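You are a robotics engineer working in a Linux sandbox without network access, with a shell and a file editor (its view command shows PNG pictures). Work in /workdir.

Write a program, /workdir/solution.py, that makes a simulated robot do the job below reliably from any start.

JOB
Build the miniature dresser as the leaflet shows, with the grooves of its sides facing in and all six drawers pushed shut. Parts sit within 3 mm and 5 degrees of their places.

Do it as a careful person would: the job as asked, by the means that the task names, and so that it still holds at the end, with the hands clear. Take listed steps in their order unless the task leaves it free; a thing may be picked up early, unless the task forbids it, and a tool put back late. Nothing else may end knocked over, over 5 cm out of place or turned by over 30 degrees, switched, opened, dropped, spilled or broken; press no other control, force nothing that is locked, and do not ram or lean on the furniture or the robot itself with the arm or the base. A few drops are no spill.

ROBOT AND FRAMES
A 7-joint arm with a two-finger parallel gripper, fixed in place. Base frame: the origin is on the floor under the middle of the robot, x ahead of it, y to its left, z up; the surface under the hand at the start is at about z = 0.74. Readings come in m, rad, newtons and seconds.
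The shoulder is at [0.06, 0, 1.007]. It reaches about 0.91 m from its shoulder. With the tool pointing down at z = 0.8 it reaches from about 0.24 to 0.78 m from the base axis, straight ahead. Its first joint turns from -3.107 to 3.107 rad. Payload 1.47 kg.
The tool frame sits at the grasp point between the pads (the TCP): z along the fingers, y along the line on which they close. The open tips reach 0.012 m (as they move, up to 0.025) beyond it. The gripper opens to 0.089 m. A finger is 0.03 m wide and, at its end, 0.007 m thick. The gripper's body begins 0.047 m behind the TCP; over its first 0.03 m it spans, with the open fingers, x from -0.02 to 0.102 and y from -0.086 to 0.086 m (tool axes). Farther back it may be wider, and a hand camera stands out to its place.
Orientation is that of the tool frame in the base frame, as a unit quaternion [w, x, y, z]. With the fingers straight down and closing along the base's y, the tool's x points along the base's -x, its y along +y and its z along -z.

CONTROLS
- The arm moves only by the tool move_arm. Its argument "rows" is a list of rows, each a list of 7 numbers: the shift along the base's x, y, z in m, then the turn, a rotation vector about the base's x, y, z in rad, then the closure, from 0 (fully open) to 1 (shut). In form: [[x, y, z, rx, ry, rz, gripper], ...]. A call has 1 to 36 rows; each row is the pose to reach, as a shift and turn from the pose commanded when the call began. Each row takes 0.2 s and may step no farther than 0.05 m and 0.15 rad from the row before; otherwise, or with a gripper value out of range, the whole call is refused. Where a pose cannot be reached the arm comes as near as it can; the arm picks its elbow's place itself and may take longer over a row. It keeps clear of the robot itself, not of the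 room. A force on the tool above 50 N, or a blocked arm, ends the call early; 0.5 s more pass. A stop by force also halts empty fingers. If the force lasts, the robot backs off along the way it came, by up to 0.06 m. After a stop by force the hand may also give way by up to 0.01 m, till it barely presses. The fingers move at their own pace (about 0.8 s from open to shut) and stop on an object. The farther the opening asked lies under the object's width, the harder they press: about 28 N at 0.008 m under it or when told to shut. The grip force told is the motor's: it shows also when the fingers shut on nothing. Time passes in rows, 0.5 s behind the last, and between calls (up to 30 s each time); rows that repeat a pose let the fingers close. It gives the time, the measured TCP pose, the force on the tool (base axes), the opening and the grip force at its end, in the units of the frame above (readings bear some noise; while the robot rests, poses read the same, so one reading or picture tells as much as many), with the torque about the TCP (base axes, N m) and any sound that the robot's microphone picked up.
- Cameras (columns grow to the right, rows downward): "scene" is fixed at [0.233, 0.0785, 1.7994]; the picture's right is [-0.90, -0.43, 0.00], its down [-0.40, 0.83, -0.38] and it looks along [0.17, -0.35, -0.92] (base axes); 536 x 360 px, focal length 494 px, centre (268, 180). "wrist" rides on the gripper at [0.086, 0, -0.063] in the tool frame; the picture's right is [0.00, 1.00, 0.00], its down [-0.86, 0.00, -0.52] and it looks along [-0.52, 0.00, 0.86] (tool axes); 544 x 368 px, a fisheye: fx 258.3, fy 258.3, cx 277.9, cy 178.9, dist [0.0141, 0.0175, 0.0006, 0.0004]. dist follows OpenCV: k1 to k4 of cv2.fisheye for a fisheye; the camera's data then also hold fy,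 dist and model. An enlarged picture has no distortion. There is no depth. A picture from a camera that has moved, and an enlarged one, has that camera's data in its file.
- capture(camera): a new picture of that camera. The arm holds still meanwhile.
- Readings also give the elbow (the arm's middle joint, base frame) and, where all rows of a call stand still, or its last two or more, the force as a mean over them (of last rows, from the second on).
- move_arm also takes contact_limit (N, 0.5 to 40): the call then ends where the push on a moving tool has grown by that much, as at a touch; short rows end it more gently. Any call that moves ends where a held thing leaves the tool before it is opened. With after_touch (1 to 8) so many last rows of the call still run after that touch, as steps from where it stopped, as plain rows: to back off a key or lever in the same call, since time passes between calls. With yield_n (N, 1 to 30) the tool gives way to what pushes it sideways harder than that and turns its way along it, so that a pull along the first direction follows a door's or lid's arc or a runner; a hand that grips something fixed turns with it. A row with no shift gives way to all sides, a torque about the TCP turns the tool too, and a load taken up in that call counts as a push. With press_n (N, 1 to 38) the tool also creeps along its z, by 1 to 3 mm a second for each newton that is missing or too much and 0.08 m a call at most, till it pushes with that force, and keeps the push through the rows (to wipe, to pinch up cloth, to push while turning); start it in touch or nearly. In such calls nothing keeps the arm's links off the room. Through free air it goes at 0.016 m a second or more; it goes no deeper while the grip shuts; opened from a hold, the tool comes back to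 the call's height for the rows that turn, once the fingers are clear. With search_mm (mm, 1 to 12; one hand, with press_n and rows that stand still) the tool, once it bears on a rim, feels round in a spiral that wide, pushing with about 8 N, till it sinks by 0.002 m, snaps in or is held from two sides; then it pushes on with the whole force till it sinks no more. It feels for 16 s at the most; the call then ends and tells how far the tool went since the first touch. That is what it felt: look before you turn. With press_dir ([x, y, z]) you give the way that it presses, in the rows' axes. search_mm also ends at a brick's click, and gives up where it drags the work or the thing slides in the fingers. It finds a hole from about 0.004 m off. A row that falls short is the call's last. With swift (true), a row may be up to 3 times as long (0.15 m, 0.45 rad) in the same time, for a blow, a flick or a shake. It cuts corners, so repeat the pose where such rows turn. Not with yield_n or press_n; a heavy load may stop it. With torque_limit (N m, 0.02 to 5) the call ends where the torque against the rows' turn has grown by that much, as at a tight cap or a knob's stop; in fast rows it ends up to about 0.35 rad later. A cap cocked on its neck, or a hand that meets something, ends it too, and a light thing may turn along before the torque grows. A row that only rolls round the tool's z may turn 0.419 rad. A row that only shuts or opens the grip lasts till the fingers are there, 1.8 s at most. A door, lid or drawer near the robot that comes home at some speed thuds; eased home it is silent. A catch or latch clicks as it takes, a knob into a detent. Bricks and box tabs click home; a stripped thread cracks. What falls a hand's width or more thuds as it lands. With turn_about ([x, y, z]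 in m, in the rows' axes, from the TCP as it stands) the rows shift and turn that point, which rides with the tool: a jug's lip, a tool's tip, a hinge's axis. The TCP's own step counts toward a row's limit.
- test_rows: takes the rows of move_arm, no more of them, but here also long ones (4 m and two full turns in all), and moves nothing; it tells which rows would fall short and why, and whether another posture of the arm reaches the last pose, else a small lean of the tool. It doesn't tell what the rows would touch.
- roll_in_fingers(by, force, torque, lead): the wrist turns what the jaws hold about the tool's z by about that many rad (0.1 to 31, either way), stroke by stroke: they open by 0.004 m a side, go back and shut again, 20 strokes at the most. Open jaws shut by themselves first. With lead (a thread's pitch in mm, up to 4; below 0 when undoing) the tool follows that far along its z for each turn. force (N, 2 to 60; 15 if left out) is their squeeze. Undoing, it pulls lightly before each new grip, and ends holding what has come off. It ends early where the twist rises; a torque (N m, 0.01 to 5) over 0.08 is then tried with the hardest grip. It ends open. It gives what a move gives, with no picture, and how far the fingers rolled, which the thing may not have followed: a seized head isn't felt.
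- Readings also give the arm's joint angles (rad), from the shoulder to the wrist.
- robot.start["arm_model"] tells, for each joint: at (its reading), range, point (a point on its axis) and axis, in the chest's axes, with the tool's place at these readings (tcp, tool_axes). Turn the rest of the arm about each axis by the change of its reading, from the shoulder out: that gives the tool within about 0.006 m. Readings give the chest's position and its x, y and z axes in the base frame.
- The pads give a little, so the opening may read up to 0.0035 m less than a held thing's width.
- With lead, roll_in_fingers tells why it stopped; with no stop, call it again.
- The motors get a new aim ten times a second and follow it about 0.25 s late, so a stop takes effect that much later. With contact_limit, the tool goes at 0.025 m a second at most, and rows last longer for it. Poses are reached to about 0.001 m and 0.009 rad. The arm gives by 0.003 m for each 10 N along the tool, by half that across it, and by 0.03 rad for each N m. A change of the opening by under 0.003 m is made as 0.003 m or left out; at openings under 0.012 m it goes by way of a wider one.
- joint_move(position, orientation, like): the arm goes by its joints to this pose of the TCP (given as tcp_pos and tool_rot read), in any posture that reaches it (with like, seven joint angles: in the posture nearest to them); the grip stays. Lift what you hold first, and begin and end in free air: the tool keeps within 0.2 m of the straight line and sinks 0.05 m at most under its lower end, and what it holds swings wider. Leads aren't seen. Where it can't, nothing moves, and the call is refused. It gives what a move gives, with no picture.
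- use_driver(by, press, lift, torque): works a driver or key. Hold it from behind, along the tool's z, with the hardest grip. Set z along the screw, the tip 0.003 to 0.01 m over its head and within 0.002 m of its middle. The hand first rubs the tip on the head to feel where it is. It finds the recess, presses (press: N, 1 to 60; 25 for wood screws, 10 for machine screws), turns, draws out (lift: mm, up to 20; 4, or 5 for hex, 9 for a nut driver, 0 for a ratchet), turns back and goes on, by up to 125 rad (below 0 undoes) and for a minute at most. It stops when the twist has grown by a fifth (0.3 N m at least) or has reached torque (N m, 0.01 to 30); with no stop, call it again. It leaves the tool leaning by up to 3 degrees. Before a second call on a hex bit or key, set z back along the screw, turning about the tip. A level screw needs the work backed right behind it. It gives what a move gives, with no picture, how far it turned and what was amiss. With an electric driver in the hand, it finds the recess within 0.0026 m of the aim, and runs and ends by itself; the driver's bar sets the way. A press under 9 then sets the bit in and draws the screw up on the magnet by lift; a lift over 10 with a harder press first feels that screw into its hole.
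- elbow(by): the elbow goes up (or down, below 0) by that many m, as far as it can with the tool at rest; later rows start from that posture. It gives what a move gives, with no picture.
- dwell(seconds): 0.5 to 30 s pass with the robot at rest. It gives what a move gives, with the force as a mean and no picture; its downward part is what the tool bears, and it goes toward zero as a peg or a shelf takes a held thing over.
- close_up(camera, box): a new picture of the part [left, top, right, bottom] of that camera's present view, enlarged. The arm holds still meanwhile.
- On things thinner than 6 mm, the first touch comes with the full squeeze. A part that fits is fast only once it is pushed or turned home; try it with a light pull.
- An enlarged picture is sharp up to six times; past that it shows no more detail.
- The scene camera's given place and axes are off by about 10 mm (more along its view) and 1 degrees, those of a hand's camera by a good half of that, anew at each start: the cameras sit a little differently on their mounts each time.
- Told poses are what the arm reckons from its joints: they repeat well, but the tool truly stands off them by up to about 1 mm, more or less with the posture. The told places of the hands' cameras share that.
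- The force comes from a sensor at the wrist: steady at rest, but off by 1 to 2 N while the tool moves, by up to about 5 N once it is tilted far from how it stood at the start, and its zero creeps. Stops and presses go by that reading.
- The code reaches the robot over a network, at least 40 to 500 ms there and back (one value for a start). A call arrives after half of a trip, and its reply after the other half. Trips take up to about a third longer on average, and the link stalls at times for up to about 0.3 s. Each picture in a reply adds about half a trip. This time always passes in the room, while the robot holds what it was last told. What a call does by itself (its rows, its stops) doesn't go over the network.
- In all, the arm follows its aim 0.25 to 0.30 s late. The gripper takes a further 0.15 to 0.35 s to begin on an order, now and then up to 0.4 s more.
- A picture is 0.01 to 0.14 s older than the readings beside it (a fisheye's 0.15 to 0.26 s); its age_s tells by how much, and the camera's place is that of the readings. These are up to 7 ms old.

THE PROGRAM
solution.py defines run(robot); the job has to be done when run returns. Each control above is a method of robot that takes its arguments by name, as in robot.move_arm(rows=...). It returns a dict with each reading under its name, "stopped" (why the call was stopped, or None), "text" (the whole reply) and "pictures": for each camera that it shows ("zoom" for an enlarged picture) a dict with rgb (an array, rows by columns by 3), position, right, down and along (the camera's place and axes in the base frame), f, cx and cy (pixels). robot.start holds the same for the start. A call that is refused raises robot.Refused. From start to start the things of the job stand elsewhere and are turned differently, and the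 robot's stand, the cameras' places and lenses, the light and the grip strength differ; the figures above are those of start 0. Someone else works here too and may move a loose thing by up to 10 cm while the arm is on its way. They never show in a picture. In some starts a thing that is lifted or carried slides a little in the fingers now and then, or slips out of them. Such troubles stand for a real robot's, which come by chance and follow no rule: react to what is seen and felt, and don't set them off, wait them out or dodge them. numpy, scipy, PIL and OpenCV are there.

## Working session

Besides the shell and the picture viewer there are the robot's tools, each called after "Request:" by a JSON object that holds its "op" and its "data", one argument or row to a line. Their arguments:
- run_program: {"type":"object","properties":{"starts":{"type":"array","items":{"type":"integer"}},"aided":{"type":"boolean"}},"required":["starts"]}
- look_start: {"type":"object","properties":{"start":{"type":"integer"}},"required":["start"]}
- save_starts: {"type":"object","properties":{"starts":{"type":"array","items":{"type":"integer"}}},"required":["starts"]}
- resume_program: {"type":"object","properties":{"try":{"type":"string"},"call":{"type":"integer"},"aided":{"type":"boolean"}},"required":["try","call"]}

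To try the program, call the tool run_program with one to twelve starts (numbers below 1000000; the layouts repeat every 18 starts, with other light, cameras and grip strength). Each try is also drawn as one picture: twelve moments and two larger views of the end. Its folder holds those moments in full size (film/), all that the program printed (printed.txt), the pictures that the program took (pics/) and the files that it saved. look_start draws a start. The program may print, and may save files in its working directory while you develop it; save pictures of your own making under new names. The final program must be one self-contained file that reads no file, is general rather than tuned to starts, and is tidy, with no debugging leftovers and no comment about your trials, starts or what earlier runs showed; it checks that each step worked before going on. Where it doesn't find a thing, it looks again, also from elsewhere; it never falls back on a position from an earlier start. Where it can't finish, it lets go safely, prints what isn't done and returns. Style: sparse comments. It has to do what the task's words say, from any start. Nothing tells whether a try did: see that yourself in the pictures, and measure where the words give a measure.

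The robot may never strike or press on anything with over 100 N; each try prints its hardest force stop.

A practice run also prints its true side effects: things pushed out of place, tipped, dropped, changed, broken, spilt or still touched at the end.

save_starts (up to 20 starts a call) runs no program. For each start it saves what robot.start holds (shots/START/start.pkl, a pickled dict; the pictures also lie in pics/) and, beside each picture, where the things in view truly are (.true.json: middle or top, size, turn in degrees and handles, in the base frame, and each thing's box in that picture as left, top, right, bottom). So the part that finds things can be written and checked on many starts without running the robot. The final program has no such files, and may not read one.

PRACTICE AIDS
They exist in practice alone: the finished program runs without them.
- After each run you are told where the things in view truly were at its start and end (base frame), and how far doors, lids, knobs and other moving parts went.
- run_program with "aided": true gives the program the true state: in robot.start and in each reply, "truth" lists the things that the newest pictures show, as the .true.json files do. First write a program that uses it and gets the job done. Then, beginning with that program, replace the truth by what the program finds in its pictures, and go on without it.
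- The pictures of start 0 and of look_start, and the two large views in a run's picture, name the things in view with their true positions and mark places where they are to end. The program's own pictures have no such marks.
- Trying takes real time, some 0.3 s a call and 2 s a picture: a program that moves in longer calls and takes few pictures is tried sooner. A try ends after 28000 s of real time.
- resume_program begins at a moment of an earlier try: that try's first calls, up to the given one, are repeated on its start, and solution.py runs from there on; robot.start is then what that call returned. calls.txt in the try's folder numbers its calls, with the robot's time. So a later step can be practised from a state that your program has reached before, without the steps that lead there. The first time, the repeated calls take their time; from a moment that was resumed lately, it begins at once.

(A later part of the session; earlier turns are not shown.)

```bash
cd /workdir && cat src/30_vision.py src/35_search.py src/40_arm.py
```

```text
# ---------------------------------------------------------------- pictures

class View:
    """A picture with its camera's pose in the base frame and, for the wrist camera, the tool's."""

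    def __init__(self, picture, tool=None, opening=0.0):
        self.rgb, self.tool, self.opening = picture["rgb"], tool, opening
        self.f, self.centre = picture["f"], np.array([picture["cx"], picture["cy"]]) - 0.5
        self.fisheye = np.array(picture["dist"]) if picture.get("model") == "fisheye" else None
        rot = Rotation.from_matrix(np.c_[picture["right"], picture["down"], picture["along"]]).as_matrix()
        self.told = self.pose = frame(rot, picture["position"])
        self.size = np.array(self.rgb.shape[1::-1])
        self.smooth = cv2.GaussianBlur(self.rgb.astype(np.float32), (0, 0), 0.7)

    def mounted(self, error):
        """The camera's pose once the error of its mount (tool frame) is allowed for."""
        return self.tool @ error @ inv(self.tool) @ self.told

    def pixels(self, points):
        """Pixels of points given in the camera's frame."""
        if self.fisheye is None:
            return points[:, :2] / points[:, 2:].clip(1e-3) * self.f + self.centre
        r = norm(points[:, :2], axis=1).clip(1e-9)
        t = np.arctan2(r, points[:, 2])
        t = t * (1 + sum(k * t ** (2 * i + 2) for i, k in enumerate(self.fisheye)))
        return points[:, :2] * (t / r)[:, None] * self.f + self.centre

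    def project(self, points):
        return self.pixels(apply(inv(self.pose), np.atleast_2d(points)))

    def within(self, pixels, margin=3):
        ok = ((pixels > margin) & (pixels < self.size - 1 - margin)).all(axis=-1)
        if self.fisheye is not None:
            ok &= norm(pixels - self.centre, axis=-1) < 1.05 * self.f
        return ok

    def sample(self, pixels):
        flat = pixels.reshape(pixels.shape[0], -1, 2).astype(np.float32)
        colours = cv2.remap(self.smooth, flat, None, cv2.INTER_LINEAR, borderMode=cv2.BORDER_REPLICATE)
        return colours.reshape(*pixels.shape[:-1], 3)


class Trace:
    """The visible edge pieces of a shape in one view, with the picture's edges found across each."""

    def __init__(self, view, shape, seen_from, covers, reach):
        self.view, self.reach = view, reach
        eye = inv(seen_from)[:3, 3]
        pixels = view.pixels(apply(seen_from, shape.points))
        step = view.pixels(apply(seen_from, shape.points + MM * shape.along)) - pixels
        scale = norm(step, axis=1)
        stride = np.round(7 / scale.clip(0.3)).clip(1).astype(int)
        index = np.flatnonzero((shape.rank % stride == 0) & (scale > 0.25) & view.within(pixels))
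        index = index[~shape.hides(eye, shape.points[index])]
        for other, seen in covers:
            back = inv(seen)
            index = index[~other.hides(back[:3, 3], apply(back @ seen_from, shape.points[index]))]
        self.points, self.pixels = shape.points[index], pixels[index]
        self.group = shape.group[index]
        tangent = step[index] / scale[index, None]
        self.normal = tangent[:, ::-1] * [-1, 1]
        beyond = np.einsum("nkd,nd->nk", shape.around[index], self.points - eye).argmax(axis=1)
        outline = ~shape.wood[index, beyond]
        self.weight = np.where(outline, 1.0, np.interp(shape.bend[index], (25, 35, 50, 55), (0.02, 0.3, 0.3, 0.6)))
        self.weight *= np.where(shape.wood[index].mean(axis=1) > 0.5, 0.4, 1.0)
        self.weight *= np.minimum(1, (shape.length * scale)[index] / 5)
        apart = self.pixels[:, None] - self.pixels
        in_line = (np.abs((apart * self.normal).sum(axis=2)) < 1.5) & (np.abs(self.normal @ self.normal.T) > 0.97)
        self.weight /= (in_line * (1 - norm(apart, axis=2) / 7).clip(0)).sum(axis=1).clip(1)
        self.pull = self.weight * shape.stress[self.group]
        self.strength = self.place = np.zeros((0, 2 * reach + 1))
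        if len(index):
            self.scan(tangent, np.minimum(3.0, 0.5 * (scale * stride)[index]))

    def scan(self, tangent, half):
        offsets = np.arange(-self.reach - 2, self.reach + 3)
        grid = (self.pixels[:, None, None] + offsets[:, None, None] * self.normal[:, None, None]
                + np.linspace(-1, 1, 5)[:, None] * (tangent * half[:, None])[:, None, None])
        colour = self.view.sample(grid).mean(axis=2)
        slope = norm(colour[:, 2:] - colour[:, :-2], axis=2)
        level = (colour[:, 2:] + colour[:, :-2]).mean(axis=2) / 2
        left, mid, right = slope[:, :-2], slope[:, 1:-1], slope[:, 2:]
        contrast = (mid - 1.5).clip(0) / (level[:, 1:-1] + 25)
        peak = (mid > left) & (mid >= right) & self.view.within(grid[:, 2:-2, 2], 1)
        self.strength = peak * contrast ** 2 / (contrast ** 2 + 0.09 ** 2)
        self.place = offsets[2:-2] + peak * 0.5 * (right - left) / (2 * mid - left - right).clip(1e-6)

    def offsets(self, seen_from):
        return ((self.view.pixels(apply(seen_from, self.points)) - self.pixels) * self.normal).sum(axis=1)


class Fit:
    """Fits parameters to pictures. Each sight is (view, shape, parameters -> pose in the camera, covers)."""

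    def __init__(self, sights, sigma, start=None, search=True):
        self.sights, self.sigma = sights, np.asarray(sigma, float)
        self.d = np.zeros(len(self.sigma)) if start is None else np.array(start, float)
        self.support = self.balance = self.evidence = 0.0
        if search and self.trace(None):
            self.search()
            if self.trace(6):
                self.search(0.25)
        for widths in ((2.5, 1.8, 1.3), (1.3, 1.0, 0.8, 0.8)):
            if self.trace(7):
                for width in widths:
                    self.refine(width)

    def trace(self, reach):
        """Looks across the edges as they now lie, and takes their motion as linear in the parameters."""
        traces, rates = [], []
        nudges = 0.01 * np.diag(self.sigma)
        if reach is None:
            if not self.trace(1):
                return False
            reach = int(np.clip(3 * np.percentile(norm(self.rate, axis=1), 90), 6, 90))
        for view, shape, seen_from, covers in self.sights:
            t = Trace(view, shape, seen_from(self.d), covers, reach)
            traces.append(t)
            rates.append(np.transpose([t.offsets(seen_from(self.d + n)) for n in nudges]) * 100)
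        self.traces, self.reach, self.rate, self.at = traces, reach, np.vstack(rates), self.d / self.sigma
        self.strength, self.place, self.weight, self.pull, self.group = (
            np.concatenate(column) for column in zip(*((t.strength, t.place, t.weight, t.pull, t.group) for t in traces)))
        self.count = len(self.weight)
        return self.count >= 8

    def table(self, width):
        """For each edge piece and offset, how well a picture edge bears it out."""
        best = self.strength.copy()
        for k in range(1, int(2.5 * width) + 1):
            fade = np.exp(-0.5 * (k / width) ** 2)
            best[:, k:] = np.maximum(best[:, k:], fade * self.strength[:, :-k])
            best[:, :-k] = np.maximum(best[:, :-k], fade * self.strength[:, k:])
        return np.pad(best * self.pull[:, None], ((0, 0), (1, 1))).astype(np.float32)

    def search(self, size=1.0):
        """Random search that narrows down on several of its best guesses at once."""
        rng = np.random.default_rng(0)
        rows = np.arange(0, self.count, 1 + self.count // 350)
        rate, n = self.rate[rows], len(self.at)
        gain, axes = np.linalg.eigh(rate.T @ rate / len(rows))
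        pixels = np.sqrt(gain.clip(1e-9))
        width = max(1.0, min(self.reach / 8, size * pixels.max() / 2.5))
        steps = np.minimum(1.3 * size, self.reach / 2 / pixels)
        seeds, each = self.at[None], 6000
        while True:
            guesses = seeds[:, None] + (rng.normal(size=(len(seeds), each, n)) * steps) @ axes.T
            guesses = np.vstack([seeds, guesses.reshape(-1, n)])
            cells = np.rint((guesses - self.at) @ rate.T).astype(int).clip(-self.reach - 1, self.reach + 1)
            score = self.table(width)[rows, cells + self.reach + 1].sum(axis=1) / self.pull[rows].sum()
            order = np.argsort(0.004 * (guesses ** 2).sum(axis=1) - score)[:300]
            seeds = guesses[order[:1]]
            for g in guesses[order]:
                if len(seeds) < 10 and norm((seeds - g) @ axes * pixels, axis=1).min() > 1.5 * width:
                    seeds = np.vstack([seeds, g])
            if width < 0.8:
                break
            steps, each, width = np.minimum(0.7 * size, 0.8 * width / pixels), 350, 0.75 * width
        self.d = seeds[0] * self.sigma

    def refine(self, width):
        x = self.d / self.sigma
        miss = self.place - (self.rate @ (x - self.at))[:, None]
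        vote = self.strength * np.exp(-0.5 * (miss / width) ** 2)
        best = np.arange(self.count), vote.argmax(axis=1)
        miss, vote = miss[best], vote[best]
        w = vote * self.pull / 2.0 ** 2
        information = self.rate.T @ (self.rate * w[:, None]) + np.eye(len(x))
        self.d = (x + np.linalg.solve(information, self.rate.T @ (w * miss) - x)) * self.sigma
        self.support = float(vote @ self.weight / self.weight.sum())
        self.evidence = float((np.sqrt(vote) - 0.4) @ self.weight)
        votes, totals = (np.bincount(self.group, w, 3) for w in (vote * self.weight, self.weight))
        self.balance = float(np.exp(np.log((votes + 0.5) / (totals + 3)).mean()))


# ---------------------------------------------------------------- finding things

def resting(shape, rot, lift=0.0):
    """The pose of a shape that rests with this turn on the board, or this far (mm) above it."""
    x, y, _ = apply(rot, shape.middle)
    return frame(pos=(-x, -y, (BOARD + lift) * MM - apply(rot, shape.corners)[:, 2].min())) @ rot


class Template:
    """A resting shape's edges as seen from above, in three groups by their direction."""

    LAYER = 4.5

    def __init__(self, shape, rot, lift=0.0):
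        self.rest = resting(shape, rot, lift)
        eyes = [apply(inv(self.rest), np.array([0.13 * np.cos(a), 0.13 * np.sin(a), 0.33])) for a in np.arange(8) * 0.785]
        index = np.flatnonzero((shape.rank % (6 if shape.radius > 0.05 else 5) == 0) & (shape.bend > 40))
        seen = np.mean([~shape.hides(eye, shape.points[index]) for eye in eyes], axis=0)
        seen *= np.where(shape.wood[index].mean(axis=1) > 0.5, 0.4, 1.0)
        index, seen = index[seen > 0.3], seen[seen > 0.3]
        points, along = apply(self.rest, shape.points[index]) / MM, shape.along[index] @ rot[:3, :3].T
        self.upright = np.abs(along[:, 2]) > 0.8
        layer = (points[:, 2] - BOARD) / self.LAYER
        self.layer = np.rint(np.where(self.upright, 4 * np.rint(layer / 4), layer)).astype(int)
        self.points, self.angle = points[:, :2], np.arctan2(along[:, 1], along[:, 0])
        self.group = np.abs(along).argmax(axis=1)
        totals = np.bincount(self.group, seen, 3)
        self.weight, self.power = seen / totals[self.group], np.sqrt(totals) / np.sqrt(totals).sum()
        self.radius = norm(self.points, axis=1).max()


class Chart:
    """The edges of several views laid onto level planes over an area (mm, in the frame `home`)."""

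    def __init__(self, views, home, area, pitch=2.0):
        self.views, self.home, self.pitch, self.layers = views, home, pitch, {}
        self.xs, self.ys = (np.arange(a, b, pitch) for a, b in area)
        self.tensors = [self.tensor(view) for view in views]

    def tensor(self, view):
        """For each pixel: how surely it lies on an edge, times the edge's direction; and whether it counts."""
        height = view.pose[2, 3] - self.home[2, 3]
        scale = view.f * MM * max(0.5, -view.pose[2, 2]) / height
        light = np.log(view.smooth + 25)
        gx, gy = (cv2.Sobel(light, cv2.CV_32F, *order, scale=0.25) for order in ((1, 0), (0, 1)))
        tensor = np.dstack([(a * b).mean(axis=2) for a, b in ((gx, gx), (gx, gy), (gy, gy))])
        tensor /= tensor[..., :1] + tensor[..., 2:] + 0.07 ** 2
        tensor = cv2.GaussianBlur(tensor, (0, 0), max(0.4, 0.45 * self.pitch * scale))
        valid = view.within(np.dstack(np.meshgrid(*map(np.arange, view.size)))).astype(np.uint8)
        for solid in Hand.at(view.opening).shown.solids if view.tool is not None else ():
            outline = view.project(apply(view.tool, solid.points)).clip(-3000, 3000).astype(np.int32)
            cv2.fillConvexPoly(valid, cv2.convexHull(outline), 0)
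        return np.dstack([tensor, cv2.erode(valid, np.ones((7, 7)))]).astype(np.float32)

    def layer(self, index):
        """Evidence at one height: for level edges (two maps, by twice their angle) and for upright ones."""
        if index not in self.layers:
            x, y = np.meshgrid(self.xs, self.ys)
            points = np.stack([x, y, 0 * x + BOARD + index * Template.LAYER], axis=-1) * MM
            total, count = np.zeros((3, *x.shape), np.float32), 0.1
            for view, tensor in zip(self.views, self.tensors):
                pixels = view.project(apply(self.home, points.reshape(-1, 3))).reshape(*x.shape, 2)
                pixels = pixels.clip(-1e4, 1e4).astype(np.float32)
                a, b, c, valid = np.moveaxis(cv2.remap(tensor, pixels, None, cv2.INTER_LINEAR), -1, 0)
                (uy, vy), (ux, vx) = (np.moveaxis(np.gradient(pixels, axis=k), -1, 0) for k in (0, 1))
                xx, xy, yy = (a * p * r + b * (p * s + q * r) + c * q * s
                              for p, q, r, s in ((ux, vx, ux, vx), (ux, vx, uy, vy), (uy, vy, uy, vy)))
                gain = valid * (a + c) / (xx + yy + 1e-9)
                cos, sin = (yy - xx) * gain, -2 * xy * gain
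                eye = apply(inv(self.home), view.pose[:3, 3]) / MM
                ray = 2 * np.arctan2(y - eye[1], x - eye[0])
                total += [cos, sin, cos * np.cos(ray) + sin * np.sin(ray)]
                count = count + valid
            self.layers[index] = (total / count).astype(np.float32)
        return self.layers[index]

    def find(self, template, count):
        """The best places for a template, as (score, pose)."""
        edge = int(template.radius / self.pitch) + 2
        maps = {k: np.pad(self.layer(k), ((0, 0), (edge, edge), (edge, edge))) for k in set(template.layer)}
        rows, columns = len(self.ys), len(self.xs)
        best, yaws = np.full((rows, columns), -1, np.float32), np.zeros((rows, columns))
        for yaw in np.linspace(0, 2 * np.pi, 4 * int(template.radius / self.pitch + 1), endpoint=False):
            rot = np.array([[np.cos(yaw), -np.sin(yaw)], [np.sin(yaw), np.cos(yaw)]])
            cells = np.rint(template.points @ rot.T / self.pitch).astype(int) + edge
            angle = 2 * (template.angle + yaw)
            gains = np.c_[np.cos(angle), np.sin(angle), 0 * angle]
            gains = np.where(template.upright[:, None], [0, 0, 1], gains) * template.weight[:, None]
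            sums = np.zeros((3, rows, columns), np.float32)
            for (i, j), layer, gain, group in zip(cells, template.layer, gains, template.group):
                for k in np.flatnonzero(np.abs(gain) > 0.1 * np.abs(gain).max()):
                    cv2.scaleAdd(maps[layer][k, j:j + rows, i:i + columns], gain[k], sums[group], sums[group])
            score = np.exp(np.tensordot(template.power.astype(np.float32), np.log(sums.clip(0.01)), 1))
            yaws[score > best] = yaw
            best = np.maximum(best, score)
        found = []
        for _ in range(count):
            j, i = np.unravel_index(best.argmax(), best.shape)
            pose = self.home @ shift(self.xs[i], self.ys[j]) @ turn("z", yaws[j, i] / DEG) @ template.rest
            found.append((float(best[j, i]), pose))
            cv2.circle(best, (int(i), int(j)), int(22 / self.pitch), -1, -1)
        return found


# ---------------------------------------------------------------- the arm

class Trouble(Exception):
    """A step didn't work out; the caller looks again and retries."""


class Chain:
    """The arm's kinematics, for choosing postures."""

    def __init__(self, start):
        model = start["arm_model"]
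        chest = frame(np.transpose(start["chest axes"]), start["chest position"])
        self.at, (self.low, self.high) = np.array(model["at"]), np.transpose(model["range"])
        self.points, self.axes = apply(chest, np.array(model["point"])), np.array(model["axis"]) @ chest[:3, :3].T
        self.axes /= norm(self.axes, axis=1)[:, None]
        self.tool = chest @ frame(Rotation.from_matrix(np.transpose(model["tool_axes"])).as_matrix(), model["tcp"])
        self.shoulder = self.points[0]

    def forward(self, joints):
        m, points, axes = np.eye(4), [], []
        for point, axis, angle in zip(self.points, self.axes, joints - self.at):
            points.append(apply(m, point))
            axes.append(m[:3, :3] @ axis)
            rot = cv2.Rodrigues(axis * angle)[0]
            m = m @ frame(rot, point - rot @ point)
        return m @ self.tool, np.array(points), np.array(axes)

    def solve(self, goal, seed):
        """Joints for the pose, with the elbow as upright as the limits allow; None if out of reach."""
        low, high = self.low + 0.1, self.high - 0.1
        # The arm bridges the small gap in its wrist's roll by itself, with a swing of the elbow.
        low[3], low[6], high[6] = 0.62, -3.19, 3.19
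        q, lean = np.clip(seed, low, high), 0.004 * np.array([0, 0, 1, 0, 0.5, 0, 0])
        for _ in range(40):
            pose, points, axes = self.forward(q)
            miss = np.r_[goal[:3, 3] - pose[:3, 3], 0.3 * cv2.Rodrigues(goal[:3, :3] @ pose[:3, :3].T)[0][:, 0]]
            rates = np.vstack([np.cross(axes, pose[:3, 3] - points).T, 0.3 * axes.T, np.diag(lean)])
            wanted, free = np.r_[miss, -lean * q], np.ones(7, bool)
            for _ in range(3):
                j = rates * free
                d = np.linalg.solve(j.T @ j + 1e-4 * np.eye(7), j.T @ wanted)
                stuck = free & ((q <= low) & (d < 0) | (q >= high) & (d > 0))
                if not stuck.any():
                    break
                free &= ~stuck
            q = np.clip(q + d * min(1.0, 0.5 / max(np.abs(d).max(), 1e-9)), low, high)
            if np.abs(d).max() < 3e-3:
                break
        return q if norm(miss) < 2 * MM and abs(q[2]) < 1.3 else None

    def postures(self, goal):
        wrist = goal[:3, 3] - 0.25 * goal[:3, 2] - self.shoulder
        if norm(wrist) > 0.75:
            return []
        seed = np.array([np.arctan2(wrist[1], wrist[0]), 0, 0, 1.6, 0, 1.5, 0])
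        x = self.forward(seed)[0][:3, :3].T @ goal[:3, 0]
        roll = np.arctan2(x[1], x[0])
        rolls = [roll] if abs(roll) < 2.4 else [roll, roll - np.sign(roll) * 2 * np.pi]
        found = [self.solve(goal, np.r_[seed[:6], r]) for r in rolls]
        return sorted((q for q in found if q is not None), key=lambda q: abs(q[2]) + 0.5 * abs(q[6]))

    def line(self, first, last, shares):
        """The tool's poses on the direct way between two postures."""
        return [self.forward(first + s * (last - first))[0] for s in shares]

    def sweep(self, first, last):
        """The poses between the ends of that way, a row apart at the most."""
        shares = np.linspace(0, 1, 21)
        poses = self.line(first, last, shares)
        rows = np.cumsum([0] + [max(np.divide(gap(a, b), (40, 7.6))) for a, b in zip(poses, poses[1:])])
        return self.line(first, last, np.interp(np.linspace(0, rows[-1], int(rows[-1]) + 2), rows, shares)[1:-1])


def apart(a, b):
    """How much two postures differ, leaving aside turns of two joints that cancel each other."""
    d = a - b
    return np.abs([d[0] + d[2], d[1], d[3], d[5], d[4] + d[6]]).max()


def between(a, b, share):
    rot = cv2.Rodrigues(rotvec(b @ inv(a)) * share)[0]
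    return frame(rot @ a[:3, :3], a[:3, 3] + (b[:3, 3] - a[:3, 3]) * share)


class Arm:
    def __init__(self, robot):
        self.robot, self.chain = robot, Chain(robot.start)
        self.closure, self.mount, self.lens = 0.0, np.eye(4), View(robot.start["pictures"]["wrist"])
        self.read(robot.start)
        self.aim = self.pose

    def read(self, reply):
        w, x, y, z = reply["tool_rot"]
        self.pose = frame(Rotation.from_quat([x, y, z, w]).as_matrix(), reply["tcp_pos"])
        self.opening = reply["gripper_width"] / MM
        self.joints, self.force = np.array(reply["joint angles"]), np.array(reply["wrist_force"])
        self.stopped = reply["stopped"]

    def move(self, *legs, touch=None):
        """Straight moves; a leg is (pose, mm for each row). True if the last pose was reached."""
        path, last = [], self.aim
        for goal, pace in legs:
            length, angle = gap(last, goal)
            count = max(1, int(np.ceil(max(length / pace, angle / min(8.4, max(1.0, 0.4 * pace))))))
            path += [between(last, goal, (k + 1) / count) for k in range(count)]
            last = goal
        options = {"contact_limit": float(touch)} if touch else {}
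        while path:
            part = list(itertools.takewhile(lambda p: gap(self.aim, p)[1] < 150, path[:36]))
            path = path[len(part):]
            rows = [[*(p[:3, 3] - self.aim[:3, 3]), *rotvec(p @ inv(self.aim)), self.closure] for p in part]
            self.read(self.robot.move_arm(rows=np.array(rows).tolist(), **options))
            self.aim = part[-1]
            length, angle = gap(self.aim, self.pose)
            if self.stopped or length > 5 or angle > 2.5:
                self.aim = self.pose
                return False
        return True

    def go(self, goal, pace=30):
        """A straight move through free air, made good once if it falls short."""
        if not self.move((goal, pace)) and (self.stopped or not self.move((goal, pace))):
            raise Trouble(f"the arm didn't get there ({self.stopped or 'out of reach'})")

    def grip(self, opening):
        self.closure = float(np.clip(1 - opening / 88.9, 0, 1))
        self.move((self.aim, 1))

    def repose(self, joints):
        """Takes up the posture nearest to these joints, with the tool's pose unchanged."""
        x, y, z, w = Rotation.from_matrix(self.aim[:3, :3]).as_quat().tolist()
        try:
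            self.read(self.robot.joint_move(position=self.aim[:3, 3].tolist(), orientation=[w, x, y, z],
                                            like=joints.tolist()))
        except self.robot.Refused:
            return
        if self.stopped:
            self.aim = self.pose
            raise Trouble(f"the arm was stopped ({self.stopped})")

    def view(self, picture):
        view = View(picture, self.pose, self.opening)
        view.pose = view.mounted(self.mount)
        return view

    def settle(self):
        self.read(self.robot.dwell(seconds=0.5))
        length, angle = gap(self.aim, self.pose)
        if length > 1.2 or angle > 0.7:
            self.aim = self.pose

    def zoom(self, middle, half):
        half = np.minimum(np.clip(half, 46, 170), np.minimum(middle, self.lens.size - middle))
        area = np.rint(np.r_[middle - half, middle + half]).astype(int).tolist()
        return self.view(self.robot.close_up(camera="wrist", box=area)["pictures"]["zoom"])

    def look(self):
        """A wide picture of what lies before the wrist camera."""
        self.settle()
        return self.zoom(self.lens.centre, 135)

    def look_at(self, points, margin=6):
        """An enlarged wrist picture of these points, with a margin in mm."""
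        self.settle()
        seen = apply(inv(self.pose @ self.mount @ CAMERA), points)
        pixels = self.lens.pixels(seen).clip([4, 4], self.lens.size - [5, 24])
        return self.zoom((pixels.min(axis=0) + pixels.max(axis=0)) / 2,
                         np.ptp(pixels, axis=0).max() / 2 + self.lens.f * margin * MM / norm(seen, axis=1).min())
```

```bash
cd /workdir && cat src/50_bench.py src/60_scout.py
```

```text
# ---------------------------------------------------------------- what stands where

class Bench:
    """The known parts, with clearance checks, routes and measurements.

    `home` is the dresser's frame as it was first found, and stays with the board. The base is loose, so `site`
    follows it.
    """

    def __init__(self, robot):
        self.robot, self.arm = robot, Arm(robot)
        self.home, self.base, self.parts = np.eye(4), Part(KINDS["base"], np.eye(4)), []
        self.held, self.hold, self.holders = None, np.eye(4), []
        self.floor, self.board_hue, self.leaflet = TABLE, None, leaflet(-330, 330, 105)
        self.failed, self.setbacks, self.dice = [], 0, np.random.default_rng(0)

    @property
    def site(self):
        return self.base.pose

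    @property
    def built(self):
        return [self.base] + [p for p in self.parts if p.slot]

    @property
    def loose(self):
        return [p for p in self.parts if not p.slot and p is not self.held]

    def cloud(self, *skip):
        """Points on everything that the hand may meet."""
        sheet = np.linspace(*self.leaflet.edges.swapaxes(0, 1), 40).reshape(-1, 3)
        return np.vstack([apply(self.home, sheet)] + [apply(p.pose, p.kind.bulk.skin) for p in [self.base] + self.parts
                                                      if p is not self.held and p not in skip])

    def clearance(self, body, pose, cloud):
        corners = apply(inv(self.home) @ pose, body.corners)
        return min(body.distance(apply(inv(pose), cloud)), corners[:, 2].min() / MM - self.floor,
                   DECK.depth(corners).min() / MM, self.leaflet.depth(corners).min() / MM)

    def free(self, tool, cloud):
        """Clearance (mm) of the hand as it is now, and of what it holds, with the tool at this pose."""
        least = self.clearance(Hand.at(self.arm.opening), tool, cloud)
        return min(least, self.clearance(self.held.kind.bulk, tool @ self.hold, cloud)) if self.held else least

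    # ------------------------------------------------------------ routes

    def perch(self, tool, joints, height, cloud):
        """A roomy pose at this height, over the given one or beside it, with a free way to it and its posture."""
        rise = max(0.0, self.home[2, 3] + height * MM - tool[2, 3])
        inward = np.r_[(self.arm.chain.shoulder - tool[:3, 3])[:2], 0]
        least, best, most = min(self.free(tool, cloud), 6) - 0.5, None, 0
        for pull in sorted({0, 30 * MM, 0.3 * rise, 0.6 * rise, rise, -0.4 * rise}, key=lambda p: (p < 0, p)):
            high = frame(pos=pull * inward / norm(inward) + [0, 0, rise]) @ tool
            room = self.free(high, cloud)
            posture = self.arm.chain.solve(high, joints) if room > most else None
            if posture is not None and apart(posture, joints) < 1.2 and all(
                    self.free(between(tool, high, s), cloud) > least for s in np.linspace(0.1, 0.9, 7)):
                best, most = (high, posture), room + 3
            if most > 28:
                break
        return best

    def route(self, goal, joints, cloud):
        """The lowest roomy way between two perches, else the least tight: its share of the room wanted, its poses
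        and its last posture."""
        arm, best = self.arm, (0, None, None)
        for height in (50, 80, 120, 160, 200, 230, 260, 300, 340, 380):
            first = self.perch(arm.aim, arm.joints, height, cloud)
            second = first and self.perch(goal, joints, height, cloud)
            if second:
                way = [first[0], *arm.chain.sweep(first[1], second[1]), second[0]]
                slack = min(self.free(pose, cloud) / (12 + 50 * s * (1 - s))
                            for pose, s in zip(way, np.linspace(0, 1, len(way))))
                best = max(best, (slack, way, second[1]), key=lambda r: r[0])
                if slack > 1:
                    break
        return best

    def repose(self, joints, cloud):
        """Takes up the planned posture if the arm has strayed from it, high enough for the hand's swing."""
        arm, low = self.arm, self.arm.aim
        swing = arm.chain.line(arm.joints, joints, np.linspace(0, 1, 9))
        for rise in (0, 40, 80, 130) if np.abs(joints - arm.joints).max() > 0.3 else ():
            up = shift(z=rise)
            if min(self.free(up @ pose, cloud) for pose in swing) > 18 and arm.chain.solve(up @ low, joints) is not None:
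                if rise:
                    arm.go(up @ low)
                arm.repose(joints)
                if rise:
                    arm.go(low)
                return

    def travel(self, goal, joints, least=0.45):
        """Rises as far as needed, swings over, and comes down to the goal."""
        arm, cloud = self.arm, self.cloud()
        if apart(joints, arm.joints) > 0.35 or any(
                self.free(between(arm.aim, goal, s), cloud) < 8 for s in np.linspace(0, 1, 8)):
            slack, way, posture = self.route(goal, joints, cloud)
            if slack < least:
                raise Trouble("there is no free way")
            if not arm.move((way[0], 30), *((pose, 48 if slack > 1 else 14) for pose in way)):
                raise Trouble(f"the arm was stopped on its way ({arm.stopped or 'out of reach'})")
            self.repose(posture, cloud)
        if not np.allclose(arm.aim, goal):
            arm.go(goal)

    def vantage(self, point, distance, side, lean):
        """The tool's pose from which the camera looks at the point from this far."""
        rot = (self.home @ turn("z", side) @ DOWN @ turn("y", -lean))[:3, :3]
        return frame(rot, point - rot @ (CAMERA @ shift(z=distance))[:3, 3])

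    def posture(self, goal):
        found = self.arm.chain.postures(goal)
        return min(found, key=lambda q: 4 * abs(q[2]) + np.abs(q - self.arm.joints).max()) if found else None

    def visit(self, goals):
        """Goes to the first of these poses that can be reached in free air."""
        cloud = self.cloud()
        for goal in goals:
            joints = self.posture(goal) if self.free(goal, cloud) > 15 else None
            if joints is not None and abs(joints[2]) < 0.5 and 0.8 < joints[3] < 2.8:
                try:
                    self.travel(goal, joints, 0.8)
                    return True
                except Trouble:
                    pass
        return False

    def overlook(self, point, distance):
        """Brings the camera over a point, as upright as the reach allows and with little turning."""
        goals = [(tilt, self.vantage(point, distance, side, tilt - 31))
                 for tilt in (0, 10, 20, 30, 42) for side in range(0, 360, 30)]
        goals.sort(key=lambda g: 5 * g[0] + gap(self.arm.aim, g[1])[1])
        return self.visit(goal for _, goal in goals)

    # ------------------------------------------------------------ measurements

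    def covers(self, view, part):
        """The bodies that may hide this part in the view."""
        camera, eye, found = inv(view.pose), view.pose[:3, 3], []
        ray = part.centre - eye
        for other in ([] if part.kind is self.base.kind else [self.base]) + self.parts:
            share = np.clip((other.centre - eye) @ ray / (ray @ ray), 0, 1)
            if other is not part and (norm(eye + share * ray - other.centre)
                                      < other.kind.bulk.radius + share * part.kind.bulk.radius):
                found.append((other.kind.bulk, camera @ other.pose))
        if view.tool is not None:
            found.append((Hand.at(view.opening).shown, camera @ view.tool))
        return found

    def fit(self, parts, views, pivot, sigma, shape=None):
        """Fits these parts, as one rigid group, to the views; `motion` is how far they were off."""
        sigma = np.r_[spread(*sigma), [0.7 * MM] * 2 * len(views) * (len(views) > 1)]
        sights = [(view, shape or part.kind.bulk,
                   lambda d, k=6 + 2 * i, a=inv(view.pose) @ pivot, b=inv(pivot) @ part.pose:
                   frame(pos=np.r_[d[k:k + 2], 0, 0, 0][:3]) @ a @ twist(d) @ b,
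                   self.covers(view, part)) for i, view in enumerate(views) for part in parts]
        fit = Fit(sights, sigma)
        fit.motion = pivot @ twist(fit.d) @ inv(pivot)
        return fit

    def measure(self, part, views, sigma, shape=None):
        """Fits one part, with its doubts given in the dresser's axes."""
        fit = self.fit([part], views, frame(self.site[:3, :3], part.centre), sigma, shape)
        fit.pose = fit.motion @ part.pose
        return fit

    def study(self, part, view, pivot, sigma):
        """Fits one part to a view from the hand.

        A thin part is then seen edge on: its long edges fix its plane, and its short ones its place within that.
        """
        was, within = part.pose, np.array([True, False, True, False, True, False])
        if part.kind.thin:
            part.pose = self.fit([part], [view], pivot, np.where(within, 0.1, sigma)).motion @ was
            fit = self.fit([part], [view], pivot, np.where(within, sigma, 0.1), part.kind.shape.stressed(0.1, 3, 0.1))
        else:
            fit = self.fit([part], [view], pivot, sigma)
        fit.pose, part.pose = fit.motion @ part.pose, was
        return fit

    def calibrate(self):
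        """Looks at the base from all round, to learn its pose and how the camera truly sits on the hand."""
        views, seen = [], []
        for side, lean in ((90, -28), (45, 12), (0, -25), (-45, 12), (-90, -28), (-135, -10), (135, -10), (180, -28)):
            if len(views) < 5 and self.visit([self.vantage(self.home[:3, 3], 240, side, lean)]):
                view = self.arm.look_at(self.base.corners, 20)
                fit = self.measure(self.base, [view], (7, 7, 5, 1, 1, 1.5))
                if fit.support > 0.55:
                    views.append(view)
                    seen.append(apply(inv(view.pose) @ fit.pose, BASE.corners))
                    self.home = self.base.pose = level(between(self.home, fit.pose, 1 / len(views)))
        if len(views) < 3:
            raise Trouble("the base can't be seen well")
        home = self.home
        sigma = np.concatenate([spread(10, 10, 10, 0.1, 0.1, 3), spread(6, 6, 6, 0.7, 0.7, 0.7)]
                               + [spread(0.25, 0.25, 0.25, 0.04, 0.04, 0.04)] * len(views))
        sights = [(view, BASE, lambda d, v=view, k=12 + 6 * i:
                   inv(v.mounted(twist(d[6:12] + d[k:k + 6]))) @ home @ twist(d[:6]), self.covers(view, self.base))
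                  for i, view in enumerate(views)]

        def misses(x):
            pixels = [v.pixels(apply(pose(x * sigma), BASE.corners)) - v.pixels(corners)
                      for (v, _, pose, _), corners in zip(sights, seen)]
            return np.r_[np.ravel(pixels), x]

        fit = Fit(sights, sigma, least_squares(misses, 0 * sigma).x * sigma, search=False)
        self.home = self.base.pose = home @ twist(fit.d[:6])
        self.arm.mount = twist(fit.d[6:12])

    def follow(self, place):
        """Slides the dresser, with all that is fitted to it, over the board to this pose."""
        moved = level(inv(self.site) @ place)
        moved[2, 3] = 0
        motion = self.site @ moved @ inv(self.site)
        for part in self.built:
            part.pose = motion @ part.pose

    def match(self, view, slot):
        """Fits the dresser's carcass, as far as it stood before this slot's turn, to a view."""
        parts = [p for p in self.built if not p.slot or not (p.slot.slides or p.slot is slot)]
        pivot = self.site @ slot.at(slot.stroke / 2)
        fit = self.fit(parts, [view], pivot, (1.5, 1.5, 0.5, 0.1, 0.1, 0.6))
        if fit.support < 0.62:
            wide = self.fit(parts, [view], pivot, (6, 6, 0.5, 0.1, 0.1, 3))
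            fit = wide if wide.support > fit.support + 0.03 else fit
        fit.pose = fit.motion @ self.site
        return fit


# ---------------------------------------------------------------- looking for the parts

class Scout(Bench):
    """Finds the base and the loose parts."""

    STATIONS = ([(x, 5) for x in (-340, -155, 30, 215, 400)] + [(x, -150) for x in (400, 215, 30, -155, -340)],
                [(x, y) for x, y in zip(np.linspace(-420, 460, 12), itertools.cycle((40, -190)))])

    def find_base(self):
        arm, template = self.arm, Template(BASE, UPRIGHT)
        room, start = shift(z=WORKTOP - TABLE), arm.pose
        self.floor = min(275, (start[2, 3] - room[2, 3]) / MM - 45)
        views = [View(self.robot.start["pictures"]["scene"]), arm.view(self.robot.start["pictures"]["wrist"])]
        for angle in (35, -35, 70, -70, 110, -110, 0):
            guesses = [g for v in views for g in Chart([v], room, ((-300, 860), (-860, 860)), 4).find(template, 2)]
            for score, pose in sorted(guesses, key=lambda g: -g[0])[:3]:
                self.home = self.base.pose = pose
                if score > 0.28 and self.overlook(pose[:3, 3], 420) and self.confirm_base(template):
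                    self.floor = ABOVE_ALL
                    return
            shoulder = frame(pos=arm.chain.shoulder)
            self.visit([shoulder @ turn("z", angle) @ inv(shoulder) @ start])
            views = [View(self.robot.capture(camera="scene")["pictures"]["scene"]), arm.look()]
        raise Trouble("the dresser's base wasn't found")

    def confirm_base(self, template):
        view = self.arm.look_at(self.base.corners, 50)
        pose = Chart([view], self.home, ((-160, 160), (-160, 160))).find(template, 1)[0][1]
        fits = [self.measure(Part(self.base.kind, pose @ turn("z", angle)), [view], (2, 2, 5, 0.5, 0.5, 1.5))
                for angle in (0, 180)]
        best = max(fits, key=lambda f: f.support)
        if best.support > 0.68:
            self.home = self.base.pose = level(best.pose)
        return best.support > 0.68

    def find_dresser(self, slot):
        """Looks for the dresser round its last place, in case it has been pushed away."""
        if not self.overlook(self.base.centre, 380):
            return
        view, was = self.arm.look_at(self.base.corners, 120), self.site
        topped = any(p.kind.name == "top" for p in self.built)
        template = Template(TOP, UPRIGHT, HEIGHT - BOARD) if topped else Template(BASE, UPRIGHT)
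        fits = []
        for pose in [was] + [pose for _, pose in Chart([view], was, ((-130, 130), (-130, 130))).find(template, 3)]:
            self.follow(pose if pose[:3, 0] @ was[:3, 0] > 0 else pose @ turn("z", 180))
            fits.append(self.match(view, slot))
        best = max(fits, key=lambda f: f.support)
        self.follow(best.pose if best.support > 0.5 else was)

    def survey(self, spots):
        views = []
        for x, y in spots:
            if self.overlook(apply(self.home, np.array([x, y, BOARD]) * MM), 310):
                if self.arm.opening < 85:
                    self.arm.grip(89)
                views.append(self.arm.look())
        return views

    def get_bearings(self, views):
        """Learns the board's hue in this light, and where the foot of the leaflet's white sheet stands."""
        board = np.random.default_rng(0).uniform(DECK.points.min(axis=0), DECK.points.max(axis=0), (500, 3))
        self.board_hue = np.median(self.hues(self.base, board, views), axis=0)
        x, y = np.meshgrid(np.arange(-400, 400, 4.0), np.arange(100, 170, 2.0))
        points, votes = apply(self.home, np.stack([x, y, 0 * x + TABLE], axis=-1).reshape(-1, 3) * MM), 0
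        for view in views:
            pixels = view.project(points).reshape(*x.shape, 2)
            _, green, blue = np.moveaxis(view.sample(pixels) + 4, -1, 0)
            white = (np.log(green / blue) < self.board_hue[1] - 0.12) & (green > 45)
            votes = votes + view.within(pixels) * np.where(white, 1, -1)
        columns = (votes > 0).sum(axis=0) > 1
        xs, feet = x[0, columns], y[(votes > 0).argmax(axis=0)[columns], 0]
        if len(xs) > 80:
            slope, foot = theilslopes(feet, xs, method="joint")[:2]
            xs = xs[np.abs(feet - foot - slope * xs) < 5]
            if np.ptp(xs) > 400:
                self.leaflet = leaflet(xs[0] - 10, xs[-1] + 10, (foot + slope * xs).min() - 4)

    # ------------------------------------------------------------ judging a guess

    def hues(self, part, points, views):
        """The hues that the views show at these points of a part."""
        colours = [np.zeros((0, 3))]
        for view in views:
            seen = apply(inv(view.pose) @ part.pose, points)
            pixels = view.pixels(seen)
            shown = view.within(pixels)
            for body, pose in self.covers(view, part):
                back = inv(pose)
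                shown &= ~body.hides(back[:3, 3], apply(back, seen))
            if shown.any():
                colours.append(view.sample(pixels[shown, None])[:, 0])
        return -np.diff(np.log(np.vstack(colours) + 4), axis=1)

    def likeness(self, part, views):
        """How well the part's picture agrees with its wood, from 0 to 1."""
        middle, doubt = part.kind.wood
        off = (self.hues(part, part.kind.shape.core, views) - self.board_hue - middle) / doubt
        return np.exp(-0.5 * (off ** 2).sum(axis=1)).sum() / max(1, len(off))

    def judge(self, part, views):
        """Fits a guess to the views, allowing for a tilt if need be, and gives its quality."""
        views = part.shown_in(views)
        if not views:
            return 0.0
        fit = self.measure(part, views, (2, 2, 2, 2, 2, 3))
        if fit.support < 0.65:
            tilted = self.measure(part, views, (2, 2, 3, 9, 9, 3))
            fit = tilted if tilted.support > fit.support + 0.08 else fit
        part.pose = fit.pose
        return (fit.support + fit.balance) / 2 * min(1.0, 0.5 + self.likeness(part, views))

    def identify(self, part, views, margin=0.0):
        """Makes the part whichever of its look-alikes the views bear out best. True if it stays as it was."""
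        kind, pose, options = part.kind, part.pose, []
        for part.kind, turned in itertools.product(kind.twins, kind.turns):
            part.pose = pose @ turned
            fit = self.measure(part, views, (1.2, 1.2, 1.2, 1.5, 1.5, 1.5))
            unchanged = part.kind is kind and any(np.allclose(turned, same) for same in kind.same)
            options.append((fit.evidence + margin * unchanged, unchanged, part.kind, fit.pose))
        _, unchanged, part.kind, part.pose = max(options, key=lambda o: o[0])
        return unchanged

    def inspect(self, part, views, doubtful):
        """Adds the views that a guess lacks: both faces of what stands on edge, a closer one of what is in doubt."""
        thin = part.pose[:3, np.argmin(part.kind.shape.high - part.kind.shape.low)]
        for normal in (thin, -thin) if abs(thin[2]) < 0.5 else ():
            rays = [v.pose[:3, 3] - part.centre for v in part.shown_in(views, 0.9)]
            if not any(0.28 < normal @ ray / norm(ray) < 0.7 for ray in rays):
                x, y, _ = normal @ self.home[:3, :3]
                if self.visit(self.vantage(part.centre, 280, np.arctan2(x, -y) / DEG + swing, tilt - 31)
                              for tilt in (26, 18) for swing in (20, -20, 45, -45)):
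                    views.append(self.arm.look_at(part.corners, 50))
        if doubtful and self.overlook(part.centre, 260):
            views.append(self.arm.look_at(part.corners, 25))

    # ------------------------------------------------------------ searching

    def lacking(self, kind):
        return sum(p.kind is kind for p in self.parts) < kind.count

    def overlaps(self, part):
        core = apply(part.pose, part.kind.shape.core)
        return any(np.mean([s.depth(apply(inv(other.pose), core)) < 2 * MM for s in other.kind.shape.solids], axis=1)
                   .sum() > 0.2 for other in [self.base] + self.parts if norm(other.centre - part.centre) < 0.1)

    def search(self, views, area):
        """Adds the parts that are lacking, as far as the views show them in the area."""
        chart = Chart(views, self.home, area, 2.5)
        for rests in (slice(0, 1), slice(1, None)):
            guesses = [Part(kind, pose) for kind in KINDS.values() if self.lacking(kind)
                       for rest in kind.rests[rests] for _, pose in chart.find(Template(kind.bulk, *rest), 20)]
            guesses = [(self.judge(part, views), part) for part in guesses
                       if not self.overlaps(part) and self.likeness(part, views) > 0.3]
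            for quality, part in sorted(guesses, key=lambda g: -g[0]):
                if quality < 0.38 or self.overlaps(part) or not any(map(self.lacking, part.kind.twins)):
                    continue
                self.inspect(part, views, quality < 0.56)
                self.identify(part, part.shown_in(views))
                if self.lacking(part.kind) and self.judge(part, views) > 0.47:
                    self.parts.append(part)

    def review(self, count, centre=None):
        """Looks round a place, then everywhere, until it is known where so many parts lie."""
        self.floor, rounds = ABOVE_ALL, list(self.STATIONS)
        if centre is not None:
            x, y, _ = apply(inv(self.home), centre) / MM
            rounds.insert(0, [(x - 65, y + 40), (x + 65, y + 40), (x, y - 70)])
            rounds = [np.clip(spots + self.dice.normal(0, 12, np.shape(spots)), (-440, -210), (480, 50))
                      for spots in rounds]
        for spots in rounds:
            views = self.survey(spots)
            if not views:
                continue
            if self.board_hue is None:
                self.get_bearings(views)
            for part in self.loose:
                if part.shown_in(views, 0.95) and self.judge(part, views) < 0.45:
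                    self.parts.remove(part)
            low, high = np.clip([np.min(spots, axis=0) - 150, np.max(spots, axis=0) + 150], (-560, -270), (580, 150))
            self.search(views, list(zip(low, high)))
            if len(self.parts) >= count:
                break
        self.floor = TABLE
```

```bash
cd /workdir && cat src/65_plan.py; cat dev/load.py dev/resume.py; cat runs/017_start61/printed.txt
```

```text
# ---------------------------------------------------------------- choosing how to take and bring a part

class Pick:
    """A way to take a part: its pose (of those that look alike), the grasp, and the room at each finger."""

    def __init__(self, part, pose, grasp, room, cost):
        self.part, self.pose, self.grasp, self.room, self.cost = part, pose, grasp, room, cost
        self.tool, self.joints, self.hold = pose @ grasp.pose, None, inv(grasp.pose)


Way = collections.namedtuple("Way", "joints cost stop")


def tight(clearance):
    return max(0.0, 5 - clearance) ** 2 / 8


class Planner(Scout):
    def strain(self, poses):
        """A posture that carries the tool through these poses, with its cost; None if there is none."""
        best = None
        for first in self.arm.chain.postures(poses[0]):
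            path = [first] + [self.arm.chain.solve(pose, first) for pose in poses[1:]]
            if all(q is not None and apart(q, first) < 1.2 for q in path):
                cost = 0.15 * apart(first, self.arm.joints) + max(
                    abs(q[2]) + 2 * max(0, 0.9 - q[3]) + 2 * max(0, q[3] - 2.7) + 2 * max(0, abs(q[6]) - 2.7) for q in path)
                if best is None or cost < best.cost:
                    best = Way(first, cost, 0)
        return best

    def way_in(self, slot, part, grasp, need):
        """How to fit a part that is held like this; None if it can't be done."""
        cloud, first = self.cloud(part), self.site @ slot.approach @ grasp.pose
        shut, wide = Hand.at(grasp.width), Hand.at(grasp.width + 8)
        for stop in slot.stops:
            last = self.site @ slot.at(stop) @ grasp.pose
            coming = [between(first, last, s) for s in (0, 0.5, 1)]
            leaving = coming if slot.slides else [last @ shift(z=-back) for back in (0, 15, 35)]
            clear = min(self.clearance(hand, pose, cloud) for hand, poses in ((shut, coming), (wide, leaving))
                        for pose in poses)
            way = self.strain([first, last, shift(z=25) @ first]) if clear > need else None
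            if way:
                return Way(way.joints, way.cost + tight(clear) + 0.1 * (stop - slot.stops[0]), stop)
        return None

    def way_down(self, part, pose, grasp):
        """How to set down a part that is held like this; None if it can't be done."""
        cloud, tool = self.cloud(part), pose @ grasp.pose
        clear = min(self.clearance(Hand.at(grasp.width + more), tool @ shift(z=-back), cloud)
                    for more, back in ((0, 0), (8, 0), (8, 25)))
        return self.strain([shift(z=25) @ tool, tool, tool @ shift(z=-STANDOFF)]) if clear > 0.8 else None

    def raised(self, part, pose, grasp):
        """The grasp, moved up until the fingers clear what the part lies on; None if too little is left to hold."""
        rise = 1.7 - self.clearance(Hand.at(grasp.width), pose @ grasp.pose, np.zeros((0, 3)))
        if rise <= 0:
            return grasp
        moved = inv(pose) @ shift(z=rise) @ pose @ grasp.pose
        x, y, z = apply(inv(moved), part.kind.shape.points).T / MM
        held = (np.abs(x) < 14) & (y > grasp.width / 2 - 1.5) & (np.abs(z - tip(grasp.width) + 10) < 9)
        return Grasp(moved, grasp.width, grasp.cost + rise / 10) if held.sum() >= 5 else None

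    def picks(self, part, grasps):
        """The ways to take this part with a clear hand, whether in reach or not."""
        cloud, others = self.cloud(), self.cloud(part)
        for same, grasp in itertools.product(part.kind.same, grasps):
            pose = part.pose @ same
            grasp = (pose @ grasp.pose)[2, 2] < -0.6 and self.raised(part, pose, grasp)
            if not grasp:
                continue
            tool = pose @ grasp.pose
            clear, room = max((min(self.clearance(Hand.at(grasp.width + 2 * room), tool @ shift(z=-back), cloud)
                                   for back in (0, 25)), room) for room in (9, 7, 5, 3.5))
            clear = min(clear, self.clearance(Hand.at(grasp.width), tool, others))
            if clear > 1.5 and self.clearance(Hand.at(grasp.width + 4), tool, cloud) > 1:
                eye = (tool @ shift(z=-STANDOFF) @ CAMERA)[:3, 3]
                failures = sum(gap(tool, other)[0] < 8 and gap(tool, other)[1] < 4 for other in self.failed)
                yield Pick(part, pose, grasp, room, grasp.cost + tight(clear) + 2 * self.hidden(part, eye) + 2 * failures)

    def hidden(self, part, eye):
        points = apply(part.pose, part.kind.shape.skin[::7])
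        hidden = np.zeros(len(points), bool)
        for other in [self.base] + self.parts:
            if other is not part and norm(other.centre - part.centre) < 0.2:
                back = inv(other.pose)
                hidden |= other.kind.shape.hides(apply(back, eye), apply(back, points))
        return hidden.mean()

    def choose(self, picks, onward):
        """The cheapest pick in reach for which there is a way onward."""
        best = None
        for pick in sorted(picks, key=lambda p: p.cost):
            if best and pick.cost >= best.cost:
                break
            way = self.strain([pick.tool @ shift(z=-STANDOFF), pick.tool, shift(z=25) @ pick.tool])
            then = way and onward(pick)
            if then:
                pick.joints, pick.cost = way.joints, pick.cost + way.cost + then.cost
                best = pick if best is None or pick.cost < best.cost else best
        return best

    def blockers(self, slot, grasp=None):
        """The loose parts that lie where a part would come in, or the hand that holds it so."""
        bodies = [(slot.kind.bulk, pose) for pose in (slot.approach, slot.at(slot.stroke))]
        if grasp and slot.slides:
            bodies += [(Hand.at(grasp.width + 8), pose @ grasp.pose) for pose in (slot.approach, slot.at(slot.stops[0]))]
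        return [p for p in self.loose if any(
            body.distance(apply(inv(self.site @ pose) @ p.pose, p.kind.bulk.skin)) < 5 for body, pose in bodies)]

    def plan(self, slot, parts):
        blockers = self.blockers(slot)
        picks = [pick for part in parts if all(b is part for b in blockers) for pick in self.picks(part, slot.kind.grasps)]
        need = 0.5 - 0.8 * min(self.setbacks, 3)
        return self.choose(picks, lambda pick: self.way_in(slot, pick.part, pick.grasp, need))

    def free_places(self, part):
        """Spots on the open board, the handiest first."""
        taken = apply(inv(self.home), np.vstack([self.cloud(part)] + self.holders))[:, :2] / MM
        spots = np.array([(x, y) for x in range(-360, 391, 15) for y in range(-185, 61, 15) if abs(x) > 135 or y < -165])
        room = cKDTree(taken).query(spots)[0] - part.kind.bulk.radius / MM
        points = apply(self.home, np.c_[spots, 0 * room] * MM)
        cost = (8 * np.abs(norm(points[:, :2] - self.arm.chain.shoulder[:2], axis=1) - 0.48) + (45 - room).clip(0) / 20
                + norm(points - part.centre, axis=1))
        found = []
        for k in np.argsort(cost):
            if room[k] > 14 and len(found) < 6 and all(norm(spots[k] - other) > 50 for other in found):
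                found.append(spots[k])
        return found

    def plan_move(self, slot, part):
        """A pick and a new resting pose from which the part is easier to fit, or is out of the way."""
        picks, was = list(self.picks(part, HANDLES[part.kind])), part.pose
        upness = max((was @ same)[2, 2] for same in part.kind.same)
        rests = [rot for rot, lift in part.kind.rests if lift == 0 and rot[2, 2] > min(0.9, upness + 0.5)]
        for rot, spot in itertools.product(rests, self.free_places(part) if picks else ()):
            goals = []
            for yaw in range(0, 360, 30):
                part.pose = self.home @ shift(*spot) @ turn("z", yaw) @ resting(part.kind.bulk, rot)
                if part.kind is not slot.kind or rot[2, 2] < 0.9:
                    goals.append((gap(was, part.pose)[1], part.pose))
                elif later := self.choose(self.picks(part, slot.kind.grasps), lambda pick: Way(None, 0, 0)):
                    goals.append((later.cost, part.pose))
            part.pose = was
            for _, goal in sorted(goals, key=lambda g: g[0]):
                if pick := self.choose(map(copy.copy, picks), lambda p: self.way_down(part, goal, p.grasp)):
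                    return pick, goal
        return None


import sys,pickle,json,time,glob,functools
sys.path.insert(0,'/workdir')
from solution import *
import solution
from PIL import Image
@functools.cache
def files(run):
    return [f for f in sorted(glob.glob(f'/workdir/runs/{run}/pics/*.png'),key=lambda f:int(f.split('/')[-1].split('_')[0])) if '/000_' not in f and f.count('.')==1]
def pic(run,index):
    f=files(run)[index-1]; d=json.load(open(f[:-4]+'.json')); d['rgb']=np.array(Image.open(f).convert('RGB')); d['file']=f; return d
def views(run, items):
    vs=[]
    for index,tool,opening,pose in items:
        p=pic(run,index); v=View(p,tool,opening); v.pose=pose; v.file=p['file']; vs.append(v)
    return vs
def bench(start, cls=None):
    class R: pass
    R.start=pickle.load(open(f'/workdir/shots/{start%18}/start.pkl','rb'))
    return (cls or Builder)(R)
@functools.cache
def logof(run): return pickle.load(open(f'/workdir/runs/{run}/log.pkl','rb'))
def case(run,k):
    F=logof(run)['fits'][k]; b=bench(int(run.split('start')[1])); restore(b,F['world']); vs=views(run,F['views'])
    parts=[([b.base]+b.parts)[p] if isinstance(p,int) else Part(KINDS[p[0]],p[1]) for p in F['parts']]
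    return b,parts,vs,F
def draw(fits, view, colours=((0,255,0),(0,0,255),(255,200,0)), gamma=0.7):
    im=(255*(np.ascontiguousarray(view.rgb[...,::-1])/255)**gamma).astype(np.uint8)
    for fit,c in zip(fits,colours):
        for (v,shape,seen,covers),t in zip(fit.sights,getattr(fit,'traces',[])):
            if v is view:
                for p,w in zip(v.pixels(apply(seen(fit.d),t.points)),t.weight):
                    if w>0.05: cv2.circle(im,tuple(np.int32(p*16)),12,c,-1,cv2.LINE_AA,4)
    cv2.putText(im,' '.join(f'{f.support:.2f}' for f in fits),(4,530),0,0.6,(0,255,255),2)
    return im
def sheet(ims,cols,out='tmp/m.png',scale=1.0):
    ims=list(ims)+[0*ims[0]]*(-len(ims)%cols)
    m=np.vstack([np.hstack(ims[i:i+cols]) for i in range(0,len(ims),cols)]); cv2.imwrite(out,cv2.resize(m,None,fx=scale,fy=scale,interpolation=cv2.INTER_AREA))
import sys,pickle
run,call=sys.argv[1],int(sys.argv[2])
w=pickle.load(open(f'/workdir/runs/{run}/log.pkl','rb'))['marks'][call]
open('/workdir/solution.py','a').write(f'\nRESUME = {pickle.dumps(w)!r}\n')
@319 middle right drawer: the arm was stopped on its way (stopped in row 7: the held thing left the tool; the commanded pose is now the measured one)
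@346 middle right drawer: the fingers didn't get hold of the drawer
@518 middle left drawer: it isn't seen in its place
@626 drift [0.13 3.06] 0.0
@627 The dresser is built and its drawers are shut.
@627 t 1433.7
```

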